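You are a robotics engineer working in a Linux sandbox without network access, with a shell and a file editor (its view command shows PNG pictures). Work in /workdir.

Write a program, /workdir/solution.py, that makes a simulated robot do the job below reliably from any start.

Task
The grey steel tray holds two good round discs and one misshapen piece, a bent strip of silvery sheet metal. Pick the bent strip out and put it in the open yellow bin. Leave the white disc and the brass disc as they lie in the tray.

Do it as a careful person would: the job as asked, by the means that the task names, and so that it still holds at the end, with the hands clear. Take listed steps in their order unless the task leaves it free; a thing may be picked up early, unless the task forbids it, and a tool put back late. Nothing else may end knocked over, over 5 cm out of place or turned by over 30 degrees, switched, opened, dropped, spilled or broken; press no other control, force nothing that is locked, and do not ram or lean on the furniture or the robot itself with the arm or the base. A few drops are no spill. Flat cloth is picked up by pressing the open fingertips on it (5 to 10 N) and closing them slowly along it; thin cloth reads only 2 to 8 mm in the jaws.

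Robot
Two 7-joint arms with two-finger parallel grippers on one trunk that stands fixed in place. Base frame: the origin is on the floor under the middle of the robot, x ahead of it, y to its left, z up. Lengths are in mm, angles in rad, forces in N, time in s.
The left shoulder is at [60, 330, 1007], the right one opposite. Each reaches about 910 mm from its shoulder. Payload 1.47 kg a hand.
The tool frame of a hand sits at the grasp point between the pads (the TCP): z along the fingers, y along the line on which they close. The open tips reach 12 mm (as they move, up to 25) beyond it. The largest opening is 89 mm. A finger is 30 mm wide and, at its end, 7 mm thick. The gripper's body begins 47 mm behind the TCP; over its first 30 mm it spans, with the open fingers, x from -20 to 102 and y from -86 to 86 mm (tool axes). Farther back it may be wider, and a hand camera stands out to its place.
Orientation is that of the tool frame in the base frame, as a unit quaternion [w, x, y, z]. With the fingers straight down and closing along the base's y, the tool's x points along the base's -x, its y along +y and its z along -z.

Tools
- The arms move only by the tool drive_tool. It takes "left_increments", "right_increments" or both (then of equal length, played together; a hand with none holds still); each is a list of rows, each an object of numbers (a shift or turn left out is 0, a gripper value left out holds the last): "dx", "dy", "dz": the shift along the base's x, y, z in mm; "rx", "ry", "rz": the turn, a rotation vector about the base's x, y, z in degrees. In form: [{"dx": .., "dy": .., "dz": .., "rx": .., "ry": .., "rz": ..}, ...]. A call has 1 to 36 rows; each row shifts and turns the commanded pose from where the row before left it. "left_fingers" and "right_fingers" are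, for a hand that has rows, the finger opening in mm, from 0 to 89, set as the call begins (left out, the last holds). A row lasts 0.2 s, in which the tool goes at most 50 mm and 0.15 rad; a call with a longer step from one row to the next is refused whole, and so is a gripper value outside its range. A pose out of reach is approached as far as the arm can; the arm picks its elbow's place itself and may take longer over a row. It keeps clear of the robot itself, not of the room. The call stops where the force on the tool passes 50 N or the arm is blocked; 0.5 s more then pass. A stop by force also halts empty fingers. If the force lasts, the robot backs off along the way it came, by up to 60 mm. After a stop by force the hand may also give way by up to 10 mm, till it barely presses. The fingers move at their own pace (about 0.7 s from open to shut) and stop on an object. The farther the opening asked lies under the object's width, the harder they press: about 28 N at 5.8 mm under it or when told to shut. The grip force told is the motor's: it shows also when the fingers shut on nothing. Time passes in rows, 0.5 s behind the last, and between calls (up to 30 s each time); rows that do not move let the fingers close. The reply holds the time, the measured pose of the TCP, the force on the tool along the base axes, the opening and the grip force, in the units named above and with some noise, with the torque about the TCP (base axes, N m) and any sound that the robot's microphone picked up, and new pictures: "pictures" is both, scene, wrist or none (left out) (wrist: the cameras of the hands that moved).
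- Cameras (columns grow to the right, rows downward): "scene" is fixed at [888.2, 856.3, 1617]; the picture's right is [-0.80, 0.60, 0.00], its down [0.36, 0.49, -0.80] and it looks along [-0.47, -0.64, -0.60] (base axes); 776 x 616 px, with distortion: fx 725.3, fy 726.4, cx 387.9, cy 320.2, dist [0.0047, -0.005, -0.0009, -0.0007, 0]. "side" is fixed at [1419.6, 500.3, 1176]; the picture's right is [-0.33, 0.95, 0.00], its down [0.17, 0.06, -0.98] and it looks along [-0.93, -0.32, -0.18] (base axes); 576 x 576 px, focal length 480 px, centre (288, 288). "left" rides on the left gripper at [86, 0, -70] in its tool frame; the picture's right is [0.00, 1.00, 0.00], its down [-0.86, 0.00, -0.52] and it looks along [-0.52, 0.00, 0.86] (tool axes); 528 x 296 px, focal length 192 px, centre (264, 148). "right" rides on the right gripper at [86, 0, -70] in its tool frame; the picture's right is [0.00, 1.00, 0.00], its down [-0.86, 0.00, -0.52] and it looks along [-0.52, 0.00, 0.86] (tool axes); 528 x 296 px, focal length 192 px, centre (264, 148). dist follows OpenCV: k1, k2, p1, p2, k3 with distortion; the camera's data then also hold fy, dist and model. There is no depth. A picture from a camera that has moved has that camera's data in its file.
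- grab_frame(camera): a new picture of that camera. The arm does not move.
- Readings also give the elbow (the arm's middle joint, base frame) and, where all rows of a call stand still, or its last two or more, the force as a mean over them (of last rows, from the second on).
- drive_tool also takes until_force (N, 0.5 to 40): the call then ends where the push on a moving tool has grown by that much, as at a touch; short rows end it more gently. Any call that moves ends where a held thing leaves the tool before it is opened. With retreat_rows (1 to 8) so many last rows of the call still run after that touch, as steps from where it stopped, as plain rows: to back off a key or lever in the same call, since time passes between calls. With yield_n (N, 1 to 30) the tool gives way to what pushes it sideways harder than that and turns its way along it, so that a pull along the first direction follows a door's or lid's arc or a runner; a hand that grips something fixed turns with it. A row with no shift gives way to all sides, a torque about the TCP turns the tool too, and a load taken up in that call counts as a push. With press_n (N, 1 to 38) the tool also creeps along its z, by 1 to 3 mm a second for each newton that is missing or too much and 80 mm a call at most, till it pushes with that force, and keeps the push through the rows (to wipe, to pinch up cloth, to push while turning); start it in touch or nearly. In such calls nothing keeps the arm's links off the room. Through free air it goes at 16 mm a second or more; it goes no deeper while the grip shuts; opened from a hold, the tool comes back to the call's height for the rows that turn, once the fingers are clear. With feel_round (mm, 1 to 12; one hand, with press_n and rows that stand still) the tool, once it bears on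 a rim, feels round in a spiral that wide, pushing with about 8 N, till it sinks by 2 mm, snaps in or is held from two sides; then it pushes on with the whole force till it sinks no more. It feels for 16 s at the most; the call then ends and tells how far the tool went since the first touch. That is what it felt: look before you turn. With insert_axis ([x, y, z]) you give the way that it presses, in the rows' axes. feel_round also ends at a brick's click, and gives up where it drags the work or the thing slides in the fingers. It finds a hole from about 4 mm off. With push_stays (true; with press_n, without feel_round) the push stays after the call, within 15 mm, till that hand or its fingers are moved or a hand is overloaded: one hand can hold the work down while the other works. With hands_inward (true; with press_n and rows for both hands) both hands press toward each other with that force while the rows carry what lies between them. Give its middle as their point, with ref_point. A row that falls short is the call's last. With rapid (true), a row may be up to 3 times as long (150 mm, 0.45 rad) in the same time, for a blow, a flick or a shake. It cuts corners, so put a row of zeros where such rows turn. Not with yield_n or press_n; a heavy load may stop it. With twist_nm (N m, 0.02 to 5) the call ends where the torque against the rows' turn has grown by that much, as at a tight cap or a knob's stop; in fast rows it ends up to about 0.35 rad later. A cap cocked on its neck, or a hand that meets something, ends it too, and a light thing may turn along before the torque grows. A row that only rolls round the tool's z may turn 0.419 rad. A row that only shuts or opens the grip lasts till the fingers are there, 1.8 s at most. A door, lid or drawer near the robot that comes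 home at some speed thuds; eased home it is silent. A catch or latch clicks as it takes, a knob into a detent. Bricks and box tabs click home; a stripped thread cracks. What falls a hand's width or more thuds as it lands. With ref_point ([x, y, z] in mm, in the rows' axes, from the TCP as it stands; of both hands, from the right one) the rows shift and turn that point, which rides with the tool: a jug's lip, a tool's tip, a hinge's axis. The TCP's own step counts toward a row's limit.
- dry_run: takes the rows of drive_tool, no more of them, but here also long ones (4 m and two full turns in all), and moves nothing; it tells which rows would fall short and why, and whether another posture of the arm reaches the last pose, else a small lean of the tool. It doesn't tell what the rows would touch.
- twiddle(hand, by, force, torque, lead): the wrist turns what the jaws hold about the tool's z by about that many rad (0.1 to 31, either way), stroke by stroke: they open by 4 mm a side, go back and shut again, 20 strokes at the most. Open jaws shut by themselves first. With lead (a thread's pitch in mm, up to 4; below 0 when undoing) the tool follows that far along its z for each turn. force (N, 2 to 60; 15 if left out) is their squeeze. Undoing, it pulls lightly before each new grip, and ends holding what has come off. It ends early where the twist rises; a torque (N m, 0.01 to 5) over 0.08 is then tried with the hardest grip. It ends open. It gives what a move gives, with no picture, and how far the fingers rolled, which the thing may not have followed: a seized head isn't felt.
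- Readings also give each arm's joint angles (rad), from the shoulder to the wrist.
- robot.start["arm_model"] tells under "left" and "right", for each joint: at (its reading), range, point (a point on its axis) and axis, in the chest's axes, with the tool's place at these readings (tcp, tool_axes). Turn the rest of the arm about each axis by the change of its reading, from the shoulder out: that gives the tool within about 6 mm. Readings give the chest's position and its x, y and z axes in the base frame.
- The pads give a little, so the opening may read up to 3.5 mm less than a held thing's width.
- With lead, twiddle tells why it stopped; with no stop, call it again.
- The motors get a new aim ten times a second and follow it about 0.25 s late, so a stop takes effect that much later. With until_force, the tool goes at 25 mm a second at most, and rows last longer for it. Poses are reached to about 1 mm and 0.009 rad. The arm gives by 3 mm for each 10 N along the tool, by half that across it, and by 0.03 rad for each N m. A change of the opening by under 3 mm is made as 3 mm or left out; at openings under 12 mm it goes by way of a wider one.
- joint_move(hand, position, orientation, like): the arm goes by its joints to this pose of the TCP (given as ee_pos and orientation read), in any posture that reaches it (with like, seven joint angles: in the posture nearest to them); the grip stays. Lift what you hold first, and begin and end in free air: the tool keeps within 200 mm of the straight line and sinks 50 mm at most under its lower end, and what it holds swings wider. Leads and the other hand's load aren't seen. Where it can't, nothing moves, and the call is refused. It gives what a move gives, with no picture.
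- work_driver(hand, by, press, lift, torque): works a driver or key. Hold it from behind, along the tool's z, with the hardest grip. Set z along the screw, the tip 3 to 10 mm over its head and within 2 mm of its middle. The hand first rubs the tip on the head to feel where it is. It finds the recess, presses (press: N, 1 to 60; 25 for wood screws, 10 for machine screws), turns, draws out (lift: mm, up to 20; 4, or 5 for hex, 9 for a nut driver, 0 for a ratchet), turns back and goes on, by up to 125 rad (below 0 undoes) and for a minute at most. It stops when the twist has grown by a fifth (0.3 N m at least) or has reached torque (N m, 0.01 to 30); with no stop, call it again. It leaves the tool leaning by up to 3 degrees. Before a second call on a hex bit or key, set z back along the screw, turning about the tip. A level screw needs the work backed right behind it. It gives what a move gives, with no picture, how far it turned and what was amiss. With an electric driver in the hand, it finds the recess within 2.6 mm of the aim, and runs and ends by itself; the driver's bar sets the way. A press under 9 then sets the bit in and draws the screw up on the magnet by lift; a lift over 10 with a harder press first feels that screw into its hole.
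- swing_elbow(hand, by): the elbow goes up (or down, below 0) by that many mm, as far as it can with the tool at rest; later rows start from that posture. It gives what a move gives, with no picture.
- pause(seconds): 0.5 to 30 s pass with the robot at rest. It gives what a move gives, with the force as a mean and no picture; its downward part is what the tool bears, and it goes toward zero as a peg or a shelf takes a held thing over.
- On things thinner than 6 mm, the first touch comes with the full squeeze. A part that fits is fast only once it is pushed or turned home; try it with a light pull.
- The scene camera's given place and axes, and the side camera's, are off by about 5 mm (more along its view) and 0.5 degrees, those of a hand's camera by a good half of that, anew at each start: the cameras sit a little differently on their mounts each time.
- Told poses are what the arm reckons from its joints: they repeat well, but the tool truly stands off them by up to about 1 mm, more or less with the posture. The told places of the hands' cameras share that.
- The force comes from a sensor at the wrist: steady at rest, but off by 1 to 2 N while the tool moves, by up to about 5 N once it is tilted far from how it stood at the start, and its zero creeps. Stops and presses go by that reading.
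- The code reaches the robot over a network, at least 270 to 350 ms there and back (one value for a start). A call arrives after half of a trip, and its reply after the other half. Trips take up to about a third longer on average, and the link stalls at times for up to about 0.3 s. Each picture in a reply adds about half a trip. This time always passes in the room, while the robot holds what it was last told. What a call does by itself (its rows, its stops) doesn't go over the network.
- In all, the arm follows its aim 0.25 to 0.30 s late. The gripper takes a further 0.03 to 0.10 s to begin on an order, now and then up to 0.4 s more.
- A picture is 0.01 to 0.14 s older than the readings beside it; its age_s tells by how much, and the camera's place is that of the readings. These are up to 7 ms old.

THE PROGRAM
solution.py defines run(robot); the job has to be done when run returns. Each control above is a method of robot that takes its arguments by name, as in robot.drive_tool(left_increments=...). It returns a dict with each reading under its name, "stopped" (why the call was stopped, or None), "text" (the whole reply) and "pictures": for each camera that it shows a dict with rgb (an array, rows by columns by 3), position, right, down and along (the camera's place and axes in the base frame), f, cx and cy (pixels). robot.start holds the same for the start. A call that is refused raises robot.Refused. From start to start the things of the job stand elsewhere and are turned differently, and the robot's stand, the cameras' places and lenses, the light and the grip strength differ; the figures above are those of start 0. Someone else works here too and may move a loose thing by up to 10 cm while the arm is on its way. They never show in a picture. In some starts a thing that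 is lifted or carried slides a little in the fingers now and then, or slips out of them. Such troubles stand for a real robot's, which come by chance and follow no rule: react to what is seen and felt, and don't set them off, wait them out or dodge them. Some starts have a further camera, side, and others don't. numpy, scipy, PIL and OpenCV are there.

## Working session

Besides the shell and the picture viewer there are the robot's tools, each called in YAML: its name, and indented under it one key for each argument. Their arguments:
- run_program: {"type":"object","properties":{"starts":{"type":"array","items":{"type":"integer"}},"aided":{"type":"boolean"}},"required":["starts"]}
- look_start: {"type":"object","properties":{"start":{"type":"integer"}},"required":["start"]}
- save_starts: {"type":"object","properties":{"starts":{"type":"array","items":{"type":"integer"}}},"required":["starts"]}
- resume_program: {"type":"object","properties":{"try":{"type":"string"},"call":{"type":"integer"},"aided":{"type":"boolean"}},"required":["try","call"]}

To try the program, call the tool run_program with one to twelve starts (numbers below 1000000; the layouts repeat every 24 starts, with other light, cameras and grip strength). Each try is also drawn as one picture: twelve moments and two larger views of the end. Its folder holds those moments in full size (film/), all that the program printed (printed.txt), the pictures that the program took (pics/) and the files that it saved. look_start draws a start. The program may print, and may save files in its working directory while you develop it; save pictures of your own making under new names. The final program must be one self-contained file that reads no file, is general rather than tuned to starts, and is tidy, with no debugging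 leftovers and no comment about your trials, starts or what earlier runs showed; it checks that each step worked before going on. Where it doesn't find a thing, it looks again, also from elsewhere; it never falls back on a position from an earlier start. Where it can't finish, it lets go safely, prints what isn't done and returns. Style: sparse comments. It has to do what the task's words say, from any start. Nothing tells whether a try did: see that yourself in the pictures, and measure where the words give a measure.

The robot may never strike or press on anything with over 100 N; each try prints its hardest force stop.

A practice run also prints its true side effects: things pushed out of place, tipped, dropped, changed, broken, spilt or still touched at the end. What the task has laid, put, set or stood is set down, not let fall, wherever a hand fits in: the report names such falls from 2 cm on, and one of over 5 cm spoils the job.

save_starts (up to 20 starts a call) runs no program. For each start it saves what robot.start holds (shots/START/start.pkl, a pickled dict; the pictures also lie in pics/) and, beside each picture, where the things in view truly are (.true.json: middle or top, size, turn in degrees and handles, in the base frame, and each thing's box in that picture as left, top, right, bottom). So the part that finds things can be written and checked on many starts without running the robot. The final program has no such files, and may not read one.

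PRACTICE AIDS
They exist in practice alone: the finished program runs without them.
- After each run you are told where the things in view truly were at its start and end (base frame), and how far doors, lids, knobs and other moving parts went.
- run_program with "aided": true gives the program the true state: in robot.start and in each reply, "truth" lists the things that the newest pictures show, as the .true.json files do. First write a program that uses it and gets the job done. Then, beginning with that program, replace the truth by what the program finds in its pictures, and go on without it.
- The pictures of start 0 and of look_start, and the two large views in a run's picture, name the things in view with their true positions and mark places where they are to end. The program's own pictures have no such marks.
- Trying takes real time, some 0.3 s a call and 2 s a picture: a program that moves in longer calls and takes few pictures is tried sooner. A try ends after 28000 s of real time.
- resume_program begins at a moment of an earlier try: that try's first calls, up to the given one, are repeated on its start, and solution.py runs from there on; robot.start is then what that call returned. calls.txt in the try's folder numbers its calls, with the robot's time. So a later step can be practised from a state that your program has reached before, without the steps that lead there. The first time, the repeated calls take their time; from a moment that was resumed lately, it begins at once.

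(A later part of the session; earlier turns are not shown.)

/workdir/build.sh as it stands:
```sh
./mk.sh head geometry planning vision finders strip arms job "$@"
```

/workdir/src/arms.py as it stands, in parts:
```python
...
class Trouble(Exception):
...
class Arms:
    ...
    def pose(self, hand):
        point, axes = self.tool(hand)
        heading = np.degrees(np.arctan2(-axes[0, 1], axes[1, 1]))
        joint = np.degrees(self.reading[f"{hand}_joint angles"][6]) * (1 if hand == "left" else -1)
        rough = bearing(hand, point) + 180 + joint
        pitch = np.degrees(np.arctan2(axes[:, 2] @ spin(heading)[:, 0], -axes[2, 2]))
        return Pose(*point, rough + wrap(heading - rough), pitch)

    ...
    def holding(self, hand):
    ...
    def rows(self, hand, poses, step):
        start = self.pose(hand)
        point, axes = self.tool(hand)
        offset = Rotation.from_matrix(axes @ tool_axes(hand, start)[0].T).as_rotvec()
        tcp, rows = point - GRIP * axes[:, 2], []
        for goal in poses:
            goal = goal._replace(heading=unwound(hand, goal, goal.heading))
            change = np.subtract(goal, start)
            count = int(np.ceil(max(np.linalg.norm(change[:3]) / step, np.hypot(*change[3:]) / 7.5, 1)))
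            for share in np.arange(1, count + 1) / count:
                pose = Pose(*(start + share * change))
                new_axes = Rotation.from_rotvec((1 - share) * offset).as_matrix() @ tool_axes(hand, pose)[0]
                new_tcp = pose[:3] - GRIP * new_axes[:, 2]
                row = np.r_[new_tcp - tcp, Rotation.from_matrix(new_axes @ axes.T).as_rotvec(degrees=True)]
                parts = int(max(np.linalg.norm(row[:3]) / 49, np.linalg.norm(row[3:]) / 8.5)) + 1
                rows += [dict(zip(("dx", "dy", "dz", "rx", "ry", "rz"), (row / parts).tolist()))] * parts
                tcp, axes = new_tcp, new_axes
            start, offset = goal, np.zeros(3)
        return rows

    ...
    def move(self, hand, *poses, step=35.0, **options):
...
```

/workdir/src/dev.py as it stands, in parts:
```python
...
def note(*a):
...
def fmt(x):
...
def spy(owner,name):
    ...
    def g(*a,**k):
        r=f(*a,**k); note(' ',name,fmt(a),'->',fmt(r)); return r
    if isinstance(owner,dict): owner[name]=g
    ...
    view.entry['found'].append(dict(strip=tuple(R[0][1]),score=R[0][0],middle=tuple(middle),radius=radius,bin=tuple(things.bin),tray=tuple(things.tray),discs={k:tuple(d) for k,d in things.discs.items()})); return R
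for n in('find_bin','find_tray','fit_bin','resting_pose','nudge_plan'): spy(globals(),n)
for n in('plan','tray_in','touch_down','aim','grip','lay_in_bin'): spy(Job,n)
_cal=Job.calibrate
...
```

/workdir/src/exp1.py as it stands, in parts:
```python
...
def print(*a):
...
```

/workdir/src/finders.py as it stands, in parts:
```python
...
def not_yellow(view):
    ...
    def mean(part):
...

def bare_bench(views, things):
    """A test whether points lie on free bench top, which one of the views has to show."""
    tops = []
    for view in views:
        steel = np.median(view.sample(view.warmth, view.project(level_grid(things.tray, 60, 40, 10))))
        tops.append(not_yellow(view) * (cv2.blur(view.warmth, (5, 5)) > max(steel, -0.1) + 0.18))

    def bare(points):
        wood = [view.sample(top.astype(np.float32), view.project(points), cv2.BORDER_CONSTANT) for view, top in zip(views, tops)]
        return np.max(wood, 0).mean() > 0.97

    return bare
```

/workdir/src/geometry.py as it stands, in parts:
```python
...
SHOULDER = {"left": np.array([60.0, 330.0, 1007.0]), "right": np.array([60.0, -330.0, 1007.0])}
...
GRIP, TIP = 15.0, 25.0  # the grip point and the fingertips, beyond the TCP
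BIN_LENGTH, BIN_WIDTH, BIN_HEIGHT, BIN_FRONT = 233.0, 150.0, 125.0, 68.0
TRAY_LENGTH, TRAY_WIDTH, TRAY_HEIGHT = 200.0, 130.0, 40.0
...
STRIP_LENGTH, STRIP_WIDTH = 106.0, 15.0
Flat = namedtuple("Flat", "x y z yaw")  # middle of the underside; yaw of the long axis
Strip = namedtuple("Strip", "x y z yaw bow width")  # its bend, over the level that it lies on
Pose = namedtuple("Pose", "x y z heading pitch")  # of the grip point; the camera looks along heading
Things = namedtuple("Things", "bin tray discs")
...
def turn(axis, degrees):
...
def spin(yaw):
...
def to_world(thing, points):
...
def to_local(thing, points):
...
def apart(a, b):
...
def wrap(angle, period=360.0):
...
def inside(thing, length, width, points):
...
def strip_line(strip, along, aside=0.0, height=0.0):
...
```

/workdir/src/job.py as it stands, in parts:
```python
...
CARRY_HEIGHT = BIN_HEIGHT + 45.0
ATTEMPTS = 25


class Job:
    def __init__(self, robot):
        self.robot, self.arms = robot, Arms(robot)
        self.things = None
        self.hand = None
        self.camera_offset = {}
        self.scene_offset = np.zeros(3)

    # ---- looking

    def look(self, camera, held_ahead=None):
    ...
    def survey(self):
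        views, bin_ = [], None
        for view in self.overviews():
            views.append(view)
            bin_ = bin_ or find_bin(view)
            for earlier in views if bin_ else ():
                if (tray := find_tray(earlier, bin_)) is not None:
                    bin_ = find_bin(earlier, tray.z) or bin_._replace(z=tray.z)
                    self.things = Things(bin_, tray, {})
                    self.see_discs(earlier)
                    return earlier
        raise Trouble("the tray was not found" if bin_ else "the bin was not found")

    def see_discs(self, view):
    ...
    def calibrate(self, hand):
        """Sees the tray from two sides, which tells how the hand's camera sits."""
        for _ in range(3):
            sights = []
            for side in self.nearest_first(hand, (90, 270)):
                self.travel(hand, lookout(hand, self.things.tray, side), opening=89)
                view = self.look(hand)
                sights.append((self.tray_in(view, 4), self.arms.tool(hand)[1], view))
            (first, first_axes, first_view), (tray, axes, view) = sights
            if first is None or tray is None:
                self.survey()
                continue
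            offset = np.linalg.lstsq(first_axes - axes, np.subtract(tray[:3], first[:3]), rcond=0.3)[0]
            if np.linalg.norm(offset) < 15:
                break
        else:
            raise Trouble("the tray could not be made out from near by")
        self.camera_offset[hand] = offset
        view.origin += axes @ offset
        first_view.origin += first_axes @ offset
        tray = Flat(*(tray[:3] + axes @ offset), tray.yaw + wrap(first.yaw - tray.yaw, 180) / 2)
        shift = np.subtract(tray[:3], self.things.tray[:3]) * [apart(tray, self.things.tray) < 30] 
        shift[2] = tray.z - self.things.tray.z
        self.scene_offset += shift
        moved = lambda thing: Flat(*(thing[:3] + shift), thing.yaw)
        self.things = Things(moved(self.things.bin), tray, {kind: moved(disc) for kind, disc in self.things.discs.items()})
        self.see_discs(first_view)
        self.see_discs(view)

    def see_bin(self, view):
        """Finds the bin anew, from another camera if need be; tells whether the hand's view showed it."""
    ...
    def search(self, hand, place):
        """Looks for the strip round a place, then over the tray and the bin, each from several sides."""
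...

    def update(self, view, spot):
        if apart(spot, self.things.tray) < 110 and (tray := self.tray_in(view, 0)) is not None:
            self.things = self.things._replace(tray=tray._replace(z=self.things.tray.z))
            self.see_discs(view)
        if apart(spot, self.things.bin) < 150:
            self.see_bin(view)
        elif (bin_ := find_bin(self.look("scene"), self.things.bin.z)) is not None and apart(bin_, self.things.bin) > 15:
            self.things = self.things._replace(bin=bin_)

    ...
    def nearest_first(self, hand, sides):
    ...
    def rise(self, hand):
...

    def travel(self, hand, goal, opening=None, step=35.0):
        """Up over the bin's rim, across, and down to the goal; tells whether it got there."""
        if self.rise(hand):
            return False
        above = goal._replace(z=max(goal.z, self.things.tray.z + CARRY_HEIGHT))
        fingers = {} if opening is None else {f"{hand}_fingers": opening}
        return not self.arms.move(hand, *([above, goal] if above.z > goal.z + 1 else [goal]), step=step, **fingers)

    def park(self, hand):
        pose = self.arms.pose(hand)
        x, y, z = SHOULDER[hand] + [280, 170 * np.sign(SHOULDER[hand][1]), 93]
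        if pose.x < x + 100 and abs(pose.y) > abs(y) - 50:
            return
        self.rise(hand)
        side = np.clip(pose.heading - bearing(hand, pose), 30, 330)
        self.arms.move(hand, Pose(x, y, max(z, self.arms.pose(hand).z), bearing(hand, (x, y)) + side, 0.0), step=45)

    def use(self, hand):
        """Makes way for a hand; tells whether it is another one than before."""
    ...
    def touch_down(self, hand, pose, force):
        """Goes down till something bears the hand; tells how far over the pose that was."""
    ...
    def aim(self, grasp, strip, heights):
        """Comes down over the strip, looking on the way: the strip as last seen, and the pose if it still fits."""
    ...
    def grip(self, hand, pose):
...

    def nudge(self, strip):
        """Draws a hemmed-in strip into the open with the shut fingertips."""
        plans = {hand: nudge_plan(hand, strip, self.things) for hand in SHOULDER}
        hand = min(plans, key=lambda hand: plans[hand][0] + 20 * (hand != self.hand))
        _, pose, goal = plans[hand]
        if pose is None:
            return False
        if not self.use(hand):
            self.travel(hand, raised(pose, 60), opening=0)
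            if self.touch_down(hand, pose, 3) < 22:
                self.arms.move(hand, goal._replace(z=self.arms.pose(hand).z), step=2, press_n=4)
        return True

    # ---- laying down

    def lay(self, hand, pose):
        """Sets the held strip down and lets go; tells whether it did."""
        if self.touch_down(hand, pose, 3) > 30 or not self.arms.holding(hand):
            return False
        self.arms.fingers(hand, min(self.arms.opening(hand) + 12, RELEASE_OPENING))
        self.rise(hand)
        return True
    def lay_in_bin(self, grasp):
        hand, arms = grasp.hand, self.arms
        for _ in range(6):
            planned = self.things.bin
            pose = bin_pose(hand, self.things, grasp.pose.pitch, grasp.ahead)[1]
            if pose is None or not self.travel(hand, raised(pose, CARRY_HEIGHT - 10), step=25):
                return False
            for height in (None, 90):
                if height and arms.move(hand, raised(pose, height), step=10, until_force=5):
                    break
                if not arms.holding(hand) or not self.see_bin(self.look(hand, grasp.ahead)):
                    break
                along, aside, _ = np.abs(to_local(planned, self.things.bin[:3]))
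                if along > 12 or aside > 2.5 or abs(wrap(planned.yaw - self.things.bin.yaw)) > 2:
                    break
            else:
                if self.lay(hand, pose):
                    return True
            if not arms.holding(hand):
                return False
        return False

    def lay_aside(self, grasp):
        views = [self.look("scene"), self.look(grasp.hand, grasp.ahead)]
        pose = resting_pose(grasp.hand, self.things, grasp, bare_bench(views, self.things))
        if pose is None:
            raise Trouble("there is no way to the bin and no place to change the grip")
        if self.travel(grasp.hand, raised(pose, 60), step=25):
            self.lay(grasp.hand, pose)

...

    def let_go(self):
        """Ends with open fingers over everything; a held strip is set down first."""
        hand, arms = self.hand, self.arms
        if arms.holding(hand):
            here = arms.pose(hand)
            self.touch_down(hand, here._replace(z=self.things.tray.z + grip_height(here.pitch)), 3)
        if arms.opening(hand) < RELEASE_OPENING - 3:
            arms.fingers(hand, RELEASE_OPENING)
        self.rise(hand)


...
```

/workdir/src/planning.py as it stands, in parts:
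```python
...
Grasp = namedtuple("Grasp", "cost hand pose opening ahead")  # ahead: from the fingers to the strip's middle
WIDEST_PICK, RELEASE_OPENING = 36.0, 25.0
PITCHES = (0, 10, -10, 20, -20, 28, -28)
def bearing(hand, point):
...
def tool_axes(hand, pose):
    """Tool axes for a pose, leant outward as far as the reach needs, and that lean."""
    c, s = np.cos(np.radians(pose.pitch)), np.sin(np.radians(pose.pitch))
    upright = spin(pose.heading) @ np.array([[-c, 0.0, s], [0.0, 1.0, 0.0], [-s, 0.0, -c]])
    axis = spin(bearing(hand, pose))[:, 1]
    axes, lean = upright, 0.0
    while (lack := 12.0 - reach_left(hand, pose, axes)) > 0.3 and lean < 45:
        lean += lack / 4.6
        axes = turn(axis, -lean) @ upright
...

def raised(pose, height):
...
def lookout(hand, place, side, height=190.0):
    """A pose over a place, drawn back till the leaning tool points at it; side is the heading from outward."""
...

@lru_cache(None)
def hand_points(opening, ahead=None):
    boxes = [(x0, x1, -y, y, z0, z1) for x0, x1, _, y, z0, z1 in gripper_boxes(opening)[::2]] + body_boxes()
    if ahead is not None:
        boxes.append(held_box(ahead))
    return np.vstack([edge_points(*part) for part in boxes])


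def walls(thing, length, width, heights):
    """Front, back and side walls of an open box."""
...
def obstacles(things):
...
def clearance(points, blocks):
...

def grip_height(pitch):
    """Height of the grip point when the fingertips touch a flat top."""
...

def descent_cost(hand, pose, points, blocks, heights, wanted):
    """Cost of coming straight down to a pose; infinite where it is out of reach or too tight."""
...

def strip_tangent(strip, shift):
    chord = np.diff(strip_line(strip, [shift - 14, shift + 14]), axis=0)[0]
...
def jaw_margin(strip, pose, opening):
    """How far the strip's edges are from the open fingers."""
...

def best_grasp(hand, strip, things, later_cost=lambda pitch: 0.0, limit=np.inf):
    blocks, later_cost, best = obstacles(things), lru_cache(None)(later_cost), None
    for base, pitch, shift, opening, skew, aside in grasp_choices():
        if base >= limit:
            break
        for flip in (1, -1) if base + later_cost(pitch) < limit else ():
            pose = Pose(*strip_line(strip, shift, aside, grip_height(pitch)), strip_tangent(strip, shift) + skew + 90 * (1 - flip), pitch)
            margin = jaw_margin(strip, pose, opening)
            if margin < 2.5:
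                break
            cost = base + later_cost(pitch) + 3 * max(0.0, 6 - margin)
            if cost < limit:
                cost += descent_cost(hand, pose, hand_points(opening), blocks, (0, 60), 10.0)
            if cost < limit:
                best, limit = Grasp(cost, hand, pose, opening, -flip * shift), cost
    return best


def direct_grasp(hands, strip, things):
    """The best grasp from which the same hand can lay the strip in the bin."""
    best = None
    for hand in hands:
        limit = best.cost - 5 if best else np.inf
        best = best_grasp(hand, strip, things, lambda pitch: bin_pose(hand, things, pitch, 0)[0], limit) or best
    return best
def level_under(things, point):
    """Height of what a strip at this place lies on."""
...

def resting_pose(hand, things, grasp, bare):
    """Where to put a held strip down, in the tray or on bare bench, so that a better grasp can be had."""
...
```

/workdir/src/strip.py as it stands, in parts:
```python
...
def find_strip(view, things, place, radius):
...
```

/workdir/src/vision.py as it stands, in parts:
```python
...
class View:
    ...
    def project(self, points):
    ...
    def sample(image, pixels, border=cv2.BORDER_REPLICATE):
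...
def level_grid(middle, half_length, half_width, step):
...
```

```bash
cd /workdir; python3 - <<'E'
s=open('src/geometry.py').read()
s=s.replace('''Pose = namedtuple("Pose", "x y z heading pitch")  # of the grip point; the camera looks along heading''','''Pose = namedtuple("Pose", "x y z heading pitch roll", defaults=(0.0, 0.0))  # the camera looks along heading''')
open('src/geometry.py','w').write(s)

s=open('src/arms.py').read()
s=s.replace('''        pitch = np.degrees(np.arctan2(axes[:, 2] @ spin(heading)[:, 0], -axes[2, 2]))
        return Pose(*point, rough + wrap(heading - rough), pitch)''','''        pitch = np.degrees(np.arctan2(-axes[2, 0], -axes[2, 2]))
        return Pose(*point, rough + wrap(heading - rough), pitch, np.degrees(np.arcsin(axes[2, 1])))''')
s=s.replace("np.hypot(*change[3:]) / 7.5","np.linalg.norm(change[3:]) / 7.5")
open('src/arms.py','w').write(s)

s=open('src/planning.py').read()
s=s.replace('''    upright = spin(pose.heading) @ np.array([[-c, 0.0, s], [0.0, 1.0, 0.0], [-s, 0.0, -c]])
''','''    upright = spin(pose.heading) @ np.array([[-c, 0.0, s], [0.0, 1.0, 0.0], [-s, 0.0, -c]])
    if pose.roll:
        upright = turn(spin(pose.heading)[:, 0], pose.roll) @ upright
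''')
a=s.index('def grip_height'); b=s.index('def descent_cost')
s=s[:a]+'''def grip_height(pitch, roll=0.0, opening=0.0):
    """Height of the grip point when the fingertips touch a flat top."""
    pitch, roll = np.radians(np.abs([pitch, roll]))
    return ((TIP - GRIP) * np.cos(pitch) + 15.0 * np.sin(pitch)) * np.cos(roll) + (opening / 2 + 7) * np.sin(roll)


'''+s[b:]
a=s.index('@lru_cache(None)\ndef grasp_choices'); b=s.index('def strip_tangent')
s=s[:a]+'''@lru_cache(None)
def grasp_choices():
    """Pitch, roll, place along the strip, opening, turn against the strip and offset, the plainest first."""
    choices = product(PITCHES, (0, 8, -8, 16, -16), (0, 15, -15, 28, -28, 38, -38), (36.0, 30.0, 25.0), (0, 10, -10), (0, 4, -4))
    return sorted((abs(pitch) + 3 * abs(roll) + 0.7 * abs(shift) + 0.4 * (36 - opening) + abs(skew) + 1.5 * abs(aside),
                   pitch, roll, shift, opening, skew, aside) for pitch, roll, shift, opening, skew, aside in choices)


'''+s[b:]
s=s.replace("WIDEST_PICK, RELEASE_OPENING = 36.0, 25.0","RELEASE_OPENING = 25.0")
a=s.index('def best_grasp('); b=s.index('def direct_grasp')
s=s[:a]+'''def best_grasp(hand, strip, things, later_cost=lambda pitch: 0.0, limit=np.inf):
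    blocks, later_cost, best = obstacles(things), lru_cache(None)(later_cost), None

    @lru_cache(None)
    def jaws(shift, opening, skew, aside):
        middle = Flat(*strip_line(strip, shift, aside), strip_tangent(strip, shift) + skew)
        return middle, jaw_margin(strip, middle, opening)

    for base, pitch, roll, shift, opening, skew, aside in grasp_choices():
        if base >= limit:
            break
        middle, margin = jaws(shift, opening, skew, aside)
        if margin < 2.5 or (base := base + later_cost(pitch) + 3 * max(0.0, 6 - margin)) >= limit:
            continue
        for flip in (1, -1):
            pose = Pose(middle.x, middle.y, strip.z + grip_height(pitch, roll, opening), middle.yaw + 90 * (1 - flip), pitch, roll)
            cost = base + descent_cost(hand, pose, hand_points(opening), blocks, (0, 60), 10.0)
            if cost < limit:
                best, limit = Grasp(cost, hand, pose, opening, -flip * shift), cost
    return best


'''+s[b:]
a=s.index('def resting_pose(')
s=s[:a]+'''def resting_pose(things, grasp, bare, roll):
    """Where to put a held strip down for a new grasp: in the tray, or on bare bench with room to roll the hand."""
    hand, pitch = grasp.hand, grasp.pose.pitch
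    blocks, points = obstacles(things), hand_points(RELEASE_OPENING, grasp.ahead)
    height = grip_height(pitch, roll, STRIP_WIDTH)
    low = points @ tool_axes(hand, Pose(*SHOULDER[hand], 0.0, pitch, roll))[0].T - [grasp.ahead, 0, -height]
    patch = np.vstack([level_grid(Flat(0, 0, 0, 0), 90, 60, 10).reshape(-1, 3), low[low[:, 2] < 50][::10]])
    spots = []
    for place, heading in product(level_grid(things.tray, 480, 150, 30).reshape(-1, 3), things.tray.yaw + np.arange(0, 360, 30)):
        strip = Strip(*place[:2], level_under(things, place), heading, 0.0, STRIP_WIDTH)
        in_tray = not roll and inside(things.tray, TRAY_LENGTH, TRAY_WIDTH, place)
        off_outward = abs(wrap(heading + 90 * np.sign(roll) - bearing(hand, place))) if roll else 0.0
        if off_outward > 35 or not (in_tray or bare(to_world(strip, patch))):
            continue
        pose = Pose(*to_world(strip, [-grasp.ahead, 0, height]), heading, pitch, roll)
        cost = descent_cost(hand, pose, points, blocks, (0, 60), 15.0) + 0.3 * off_outward + 15 * (not in_tray)
        if np.isfinite(cost):
            leans = sorted(tool_axes(either, Pose(*pose[:4]))[1] for either in SHOULDER)
            spots.append((cost + 0.03 * apart(place, things.bin) + (3 * leans[0] if roll else leans[1]), pose, strip))
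    best = (np.inf, None)
    for cost, pose, strip in sorted(spots)[:12]:
        if roll:
            return pose
        if cost < best[0] and (onward := direct_grasp(SHOULDER, strip, things, 120.0)) is not None:
            best = min(best, (cost + onward.cost, pose), key=lambda option: option[0])
    return best[1]


def stroke_plan(hand, strip, things, spots, pull):
    """Cost, start and end of a stroke with shut fingertips, pressed on the strip at one of the spots."""
    blocks, points, best = obstacles(things), hand_points(0.0), (np.inf, None, None)
    for (shift, aside, base), heading, pitch, roll in product(spots, range(0, 360, 90), (0, 15, -15), (0, 12, -12, 22, -22)):
        cost = base + heading % 180 / 10 + abs(pitch) + abs(roll)
        pose = Pose(*strip_line(strip, shift, aside, grip_height(pitch, roll) + 2), strip_tangent(strip, shift) + heading, pitch, roll)
        goal = pose._replace(x=pose.x + pull[0], y=pose.y + pull[1])
        for end in (pose, goal):
            if cost < best[0]:
                cost += descent_cost(hand, end, points, blocks, (0, 60), 6.0)
        if cost < best[0]:
            best = (cost, pose, goal)
    return best


def topple_plan(hand, strip, things):
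    """A stroke that tips a strip from its side: near one end, toward its hollow side."""
    pull = 12 * np.sign(strip.bow) * spin(strip.yaw)[:, 1]
    return stroke_plan(hand, strip, things, [(52, 0, 0), (-52, 0, 0)], pull)


def nudge_plan(hand, strip, things):
    """A stroke that draws a hemmed-in strip into the open."""
    blocks, along = obstacles(things), np.linspace(-0.5, 0.5, 25) * STRIP_LENGTH
    outline = strip_line(strip, along, np.array([[-0.5], [0.5]]) * strip.width, 1.0).reshape(-1, 3)
    waist, pulls = strip_line(strip, along[7:-7], 0.0, 1.0), []
    room = min(clearance(outline, blocks), 2.0)
    for length, direction in product((12, 22, 34), range(0, 360, 30)):
        pull = length * spin(strip.yaw + direction)[:, 0]
        gain = clearance(waist + pull, blocks) - clearance(waist, blocks)
        if gain > 3 and all(clearance(outline + share * pull, blocks) > room - 1 for share in (0.3, 0.6, 1.0)):
            pulls.append((0.3 * length - gain, tuple(pull)))
    spots = [(shift, aside, 0.5 * abs(shift) + 2 * abs(aside)) for shift, aside in product((0, 20, -20, 38, -38), (0, 5, -5, 9, -9))
             if abs(aside) < strip.width / 2 + 4]
    for _, pull in sorted(pulls)[:4]:
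        if (plan := stroke_plan(hand, strip, things, spots, pull))[1] is not None:
            return plan
    return np.inf, None, None
'''
s=s.replace('''def direct_grasp(hands, strip, things):''','''def direct_grasp(hands, strip, things, limit=np.inf):''')
s=s.replace('''        limit = best.cost - 5 if best else np.inf
''','''        limit = best.cost - 5 if best else limit
''')
open('src/planning.py','w').write(s)

s=open('src/finders.py').read()
a=s.index('def bare_bench')
s=s[:a]+'''def bare_bench(views, things):
    """A test whether points lie over free bench top, which one of the views has to show."""
    reach, step = 700.0, 5.0
    grid = level_grid(things.tray, reach, reach, step)
    wood = np.zeros(grid.shape[:2], bool)
    for view in views:
        pixels = view.project(grid)
        seen = view.sample(not_yellow(view), pixels, cv2.BORDER_CONSTANT) > 0.9
        warmth = view.sample(cv2.blur(view.warmth, (3, 3)), pixels)
        steel = seen & inside(things.tray, TRAY_LENGTH - 40, TRAY_WIDTH - 40, grid)
        if steel.sum() > 100:
            wood |= seen & (warmth > np.median(warmth[steel]) + 0.2)

    def bare(points):
        columns, rows = np.clip((to_local(things.tray, points)[:, :2] + reach) / step + 0.5, 0, len(wood) - 1).astype(int).T
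        return wood[rows, columns].mean() > 0.98

    return bare
'''
open('src/finders.py','w').write(s)

s=open('src/strip.py').read()
s+='''

def bend_from(sights):
    """The strip as seen from straight above, and the height of its middle over its ends, from views of both sides."""
    (first, first_view), (second, second_view) = sights
    if abs(wrap(second.yaw - first.yaw)) > 90:
        second = second._replace(yaw=second.yaw + 180, bow=-second.bow)
    slopes = [y / z for _, y, z in (to_local(first, view.origin) for view in (first_view, second_view))]
    arch = (second.bow - first.bow) / (slopes[0] - slopes[1])
    middle = (np.array(first[:3]) + second[:3]) / 2
    yaw = first.yaw + wrap(second.yaw - first.yaw) / 2
    return Strip(*middle, yaw, first.bow + arch * slopes[0], (first.width + second.width) / 2), arch
'''
open('src/strip.py','w').write(s)

s=open('src/job.py').read()
s=s.replace('''        self.scene_offset = np.zeros(3)
''','''        self.scene_offset = np.zeros(3)
        self.tray_views = []
''')
s=s.replace('''                    self.see_discs(earlier)
''','''                    self.see_discs(earlier)
                    self.tray_views = [earlier]
''')
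s=s.replace('''        self.see_discs(first_view)
        self.see_discs(view)
''','''        self.see_discs(first_view)
        self.see_discs(view)
        self.tray_views += [first_view, view]
''')
s=s.replace('''    def update(self, view, spot):''','''    def inspect(self, hand, strip):
        """Sees the strip from both sides: the strip, and whether it lies "upright", "sideways" or "upturned"."""
        sights, out = [], bearing(hand, strip)
        spot = Flat(strip.x, strip.y, self.things.tray.z, 0.0)
        for side in self.nearest_first(hand, [np.clip((strip.yaw + across - out) % 360, 25, 335) for across in (90, 270)]):
            self.travel(hand, lookout(hand, spot, side, CARRY_HEIGHT), opening=89)
            view = self.look(hand)
            seen = find_strip(view, self.things, strip, 40)
            if seen is not None and abs(wrap(seen.yaw - strip.yaw, 180)) < 20:
                sights.append((seen, view))
        if len(sights) < 2:
            return strip, "sideways" if strip.width < 10 else "upright"
        strip, arch = bend_from(sights)
        if abs(strip.bow) > abs(arch) + 2:
            return strip, "sideways"
        return strip, "upright" if arch > 0 else "upturned"

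    def update(self, view, spot):''')
a=s.index('    def travel('); b=s.index('    def park(')
s=s[:a]+'''    def travel(self, hand, goal, opening=None, step=35.0):
        """Up over the bin's rim, across, and down to the goal; tells whether it got there."""
        height, here = self.things.tray.z + CARRY_HEIGHT, self.arms.pose(hand)
        if opening is not None and self.rise(hand):
            return False
        way = [here._replace(z=height)] if opening is None and here.z < height - 3 else []
        way += [goal._replace(z=height)] if goal.z < height - 3 else []
        fingers = {} if opening is None else {f"{hand}_fingers": opening}
        return not self.arms.move(hand, *way, goal, step=step, **fingers)

'''+s[b:]
a=s.index('    def nudge('); b=s.index('    # ---- laying down')
s=s[:a]+'''    def stroke(self, planner, strip):
        """Presses the shut fingertips on the strip and draws them along; tells whether there was a way to."""
        plans = {hand: planner(hand, strip, self.things) for hand in SHOULDER}
        hand = min(plans, key=lambda hand: plans[hand][0] + 20 * (hand != self.hand))
        _, pose, goal = plans[hand]
        if pose is None:
            return False
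        self.use(hand)
        self.travel(hand, raised(pose, 60), opening=0)
        if self.touch_down(hand, pose, 3) < 22:
            self.arms.move(hand, goal._replace(z=self.arms.pose(hand).z), step=1.5, press_n=4)
        return True

'''+s[b:]
s=s.replace('''                if not arms.holding(hand) or not self.see_bin(self.look(hand, grasp.ahead)):''','''                if not self.holds_level(hand) or not self.see_bin(self.look(hand, grasp.ahead)):''')
s=s.replace('''            if not arms.holding(hand):
                return False
        return False
''','''            if not self.holds_level(hand):
                return False
        return False

    def holds_level(self, hand):
        return self.arms.holding(hand) and (self.arms.opening(hand) > BY_EDGES or not self.turns_left)
''')
a=s.index('    def lay_aside('); b=s.index('    def let_go(')
s=s[:a]+'''    def lay_aside(self, grasp, roll=0.0):
        """Puts the held strip down to take it anew, rolled about its length if asked."""
        hand, arms = grasp.hand, self.arms
        pose = resting_pose(self.things, grasp, bare_bench(self.tray_views, self.things), roll)
        if pose is None:
            return False
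        if not self.travel(hand, raised(pose, 45), step=25):
            return True
        if not roll:
            self.lay(hand, pose)
        elif self.touch_down(hand, pose, 3) < 30:
            pose = raised(arms.pose(hand), 4)
            arms.move(hand, pose)
            arms.fingers(hand, arms.opening(hand) + 10)
            back = Pose(*to_world(pose, [0, -35 * np.sign(roll), 0]), *pose[3:])
            arms.move(hand, back, step=3, until_force=8)
            arms.move(hand, raised(arms.pose(hand), 50))
        return True

    # ---- all together

    def plan(self, strip, for_bin):
        hands = sorted(SHOULDER, key=lambda hand: hand != self.hand)
        grasp = direct_grasp(hands, strip, self.things, 150.0) if for_bin else None
        if grasp is None:
            grasps = filter(None, (best_grasp(hand, strip, self.things) for hand in hands))
            grasp = min(grasps, key=lambda grasp: grasp.cost + 10 * (grasp.hand != self.hand), default=None)
        return grasp

    def in_bin(self, strip):
        return inside(self.things.bin, BIN_LENGTH, BIN_WIDTH, strip[:3])

    def work(self):
        view, tray = self.survey(), self.things.tray
        strip = find_strip(view, self.things, tray, 110)
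        grasp = self.plan(strip, True) if strip else None
        self.use(grasp.hand if grasp else min(SHOULDER, key=lambda hand: apart(SHOULDER[hand], tray)))
        place, strip, lie, last, doubts, strokes = self.things.tray, None, "upright", None, 0, 0
        for _ in range(ATTEMPTS):
            strip = place = strip or self.search(self.hand, place)
            if lie is None or (last == "laid" and strip.width < 10):
                strip, lie = self.inspect(self.hand, strip)
            tipped = lie != "upright" and self.turns_left > 0
            if self.in_bin(strip) and not tipped and last == "laid":
                return
            if tipped and lie == "sideways" and last == "rolled" and self.stroke(topple_plan, strip):
                strip, lie, last = None, None, "toppled"
                continue
            grasp = self.plan(strip, not tipped)
            if grasp is None:
                strokes += 1
                if strokes < 6 and self.stroke(nudge_plan, strip):
                    strip, lie = None, None
                    continue
                if self.in_bin(strip):
                    print("The strip slipped and fell into the bin, where the fingers cannot take it again.")
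                    return
                raise Trouble("the strip lies where the fingers cannot get at it")
            if self.use(grasp.hand):
                strip = None
                continue
            strip, pose = self.aim(grasp, strip, (60, 24) if doubts < 3 else (60,))
            doubts = 0 if pose else doubts + 1
            if pose is None:
                continue
            last = self.carry(grasp, strip, tipped) if self.grip(grasp.hand, pose) else "missed"
            place, strip, lie = self.arms.pose(grasp.hand), None, "upright" if last == "laid" else None
            self.let_go()
        raise Trouble("the strip kept slipping away")

    def carry(self, grasp, strip, tipped):
        """Takes the gripped strip to where it has to go next, and tells what became of it."""
        hand = grasp.hand
        if tipped or not self.holds_level(hand):
            self.turns_left -= 1
            hollow_side = np.sign(strip.bow * np.cos(np.radians(strip.yaw - grasp.pose.heading)))
            if self.lay_aside(grasp, -TURNING_ROLL * hollow_side):
                return "lost" if self.arms.opening(hand) < 1 else "rolled"
            self.turns_left = 0
        if self.lay_in_bin(grasp):
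            return "laid"
        if self.arms.holding(hand) and not self.lay_aside(grasp):
            raise Trouble("there is no way into the bin and no place to change the grip")
        return "lost"

'''+s[b:]
s=s.replace('''        self.tray_views = []
''','''        self.tray_views = []
        self.turns_left = 8
''',1)
s=s.replace("ATTEMPTS = 25\n","ATTEMPTS = 40\nBY_EDGES = 12.0  # a smaller opening means that the strip is held by its faces\nTURNING_ROLL = 50.0\n")
open('src/job.py','w').write(s)
s=open('src/dev.py').read()
s=s.replace("for n in('find_bin','find_tray','fit_bin','resting_pose','nudge_plan')","for n in('find_tray','fit_bin','resting_pose','nudge_plan','topple_plan','bend_from')")
s=s.replace("for n in('plan','tray_in','touch_down','aim','grip','lay_in_bin')","for n in('plan','touch_down','inspect','grip','carry')")
s=s.replace("note(' ',name,fmt(a),'->',fmt(r))","note(' ',name,'->',fmt(r))")
open('src/dev.py','w').write(s)
E
cat > src/tip.py <<'E'
# practice harness: tips the strip on purpose, again and again, and lets the job right it
_lib=Job.lay_in_bin
ROLLS=[52,-52,52,-52,52]
def lib(self,grasp):
    if not ROLLS: return _lib(self,grasp)
    k=len(ROLLS); roll=ROLLS.pop(0); h=grasp.hand; note('HARNESS tip',roll)
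    pose=resting_pose(self.things,grasp._replace(),bare_bench(self.tray_views,self.things),roll)
    pose=pose._replace(roll=np.sign(roll)*[75,75,90,90,60][k-1])
    self.travel(h,raised(pose,60),step=25); self.arms.fingers(h,50); self.arms.move(h,raised(pose,60)._replace(roll=0)); self.arms.fingers(h,0)
    self.turns_left=8
    return False
Job.lay_in_bin=lib
E
./build.sh dev tip && python3 t6.py | awk '{printf "%s %s %s; ", $1,$(NF-9)$(NF-8)$(NF-7),$NF}'
```

```text
0 0.0.]30.0 0.2; 1 0.0.]30.0 0.0; 2 -10.0.]36.0 0.2; 3 0.0.]30.0 0.0; 4 0.]30.00 0.2; 5 0.0.]36.0 0.1; 6 -28.0.]36.0 0.2; 7 0.0.]30.0 0.1; 8 -10.0.]30.0 0.1; 9 -28.0.]36.0 0.2; 10 -28.0.]36.0 0.4; 11 -10.0.]30.0 0.1; 12 -10.0.]30.0 0.1; 13 0.0.]30.0 0.1; 14 -28.0.]36.0 0.2; 15 -10.0.]30.0 0.1; 16 -20.0.]30.0 0.1; 17 -20.0.]30.0 0.2; 18 -10.0.]30.0 0.1; 19 0.0.]30.0 0.1; 20 0.0.]30.0 0.0; 21 -28.0.]36.0 0.2; 22 0.0.]30.0 0.1; 23 0.0.]30.0 0.1; 
```

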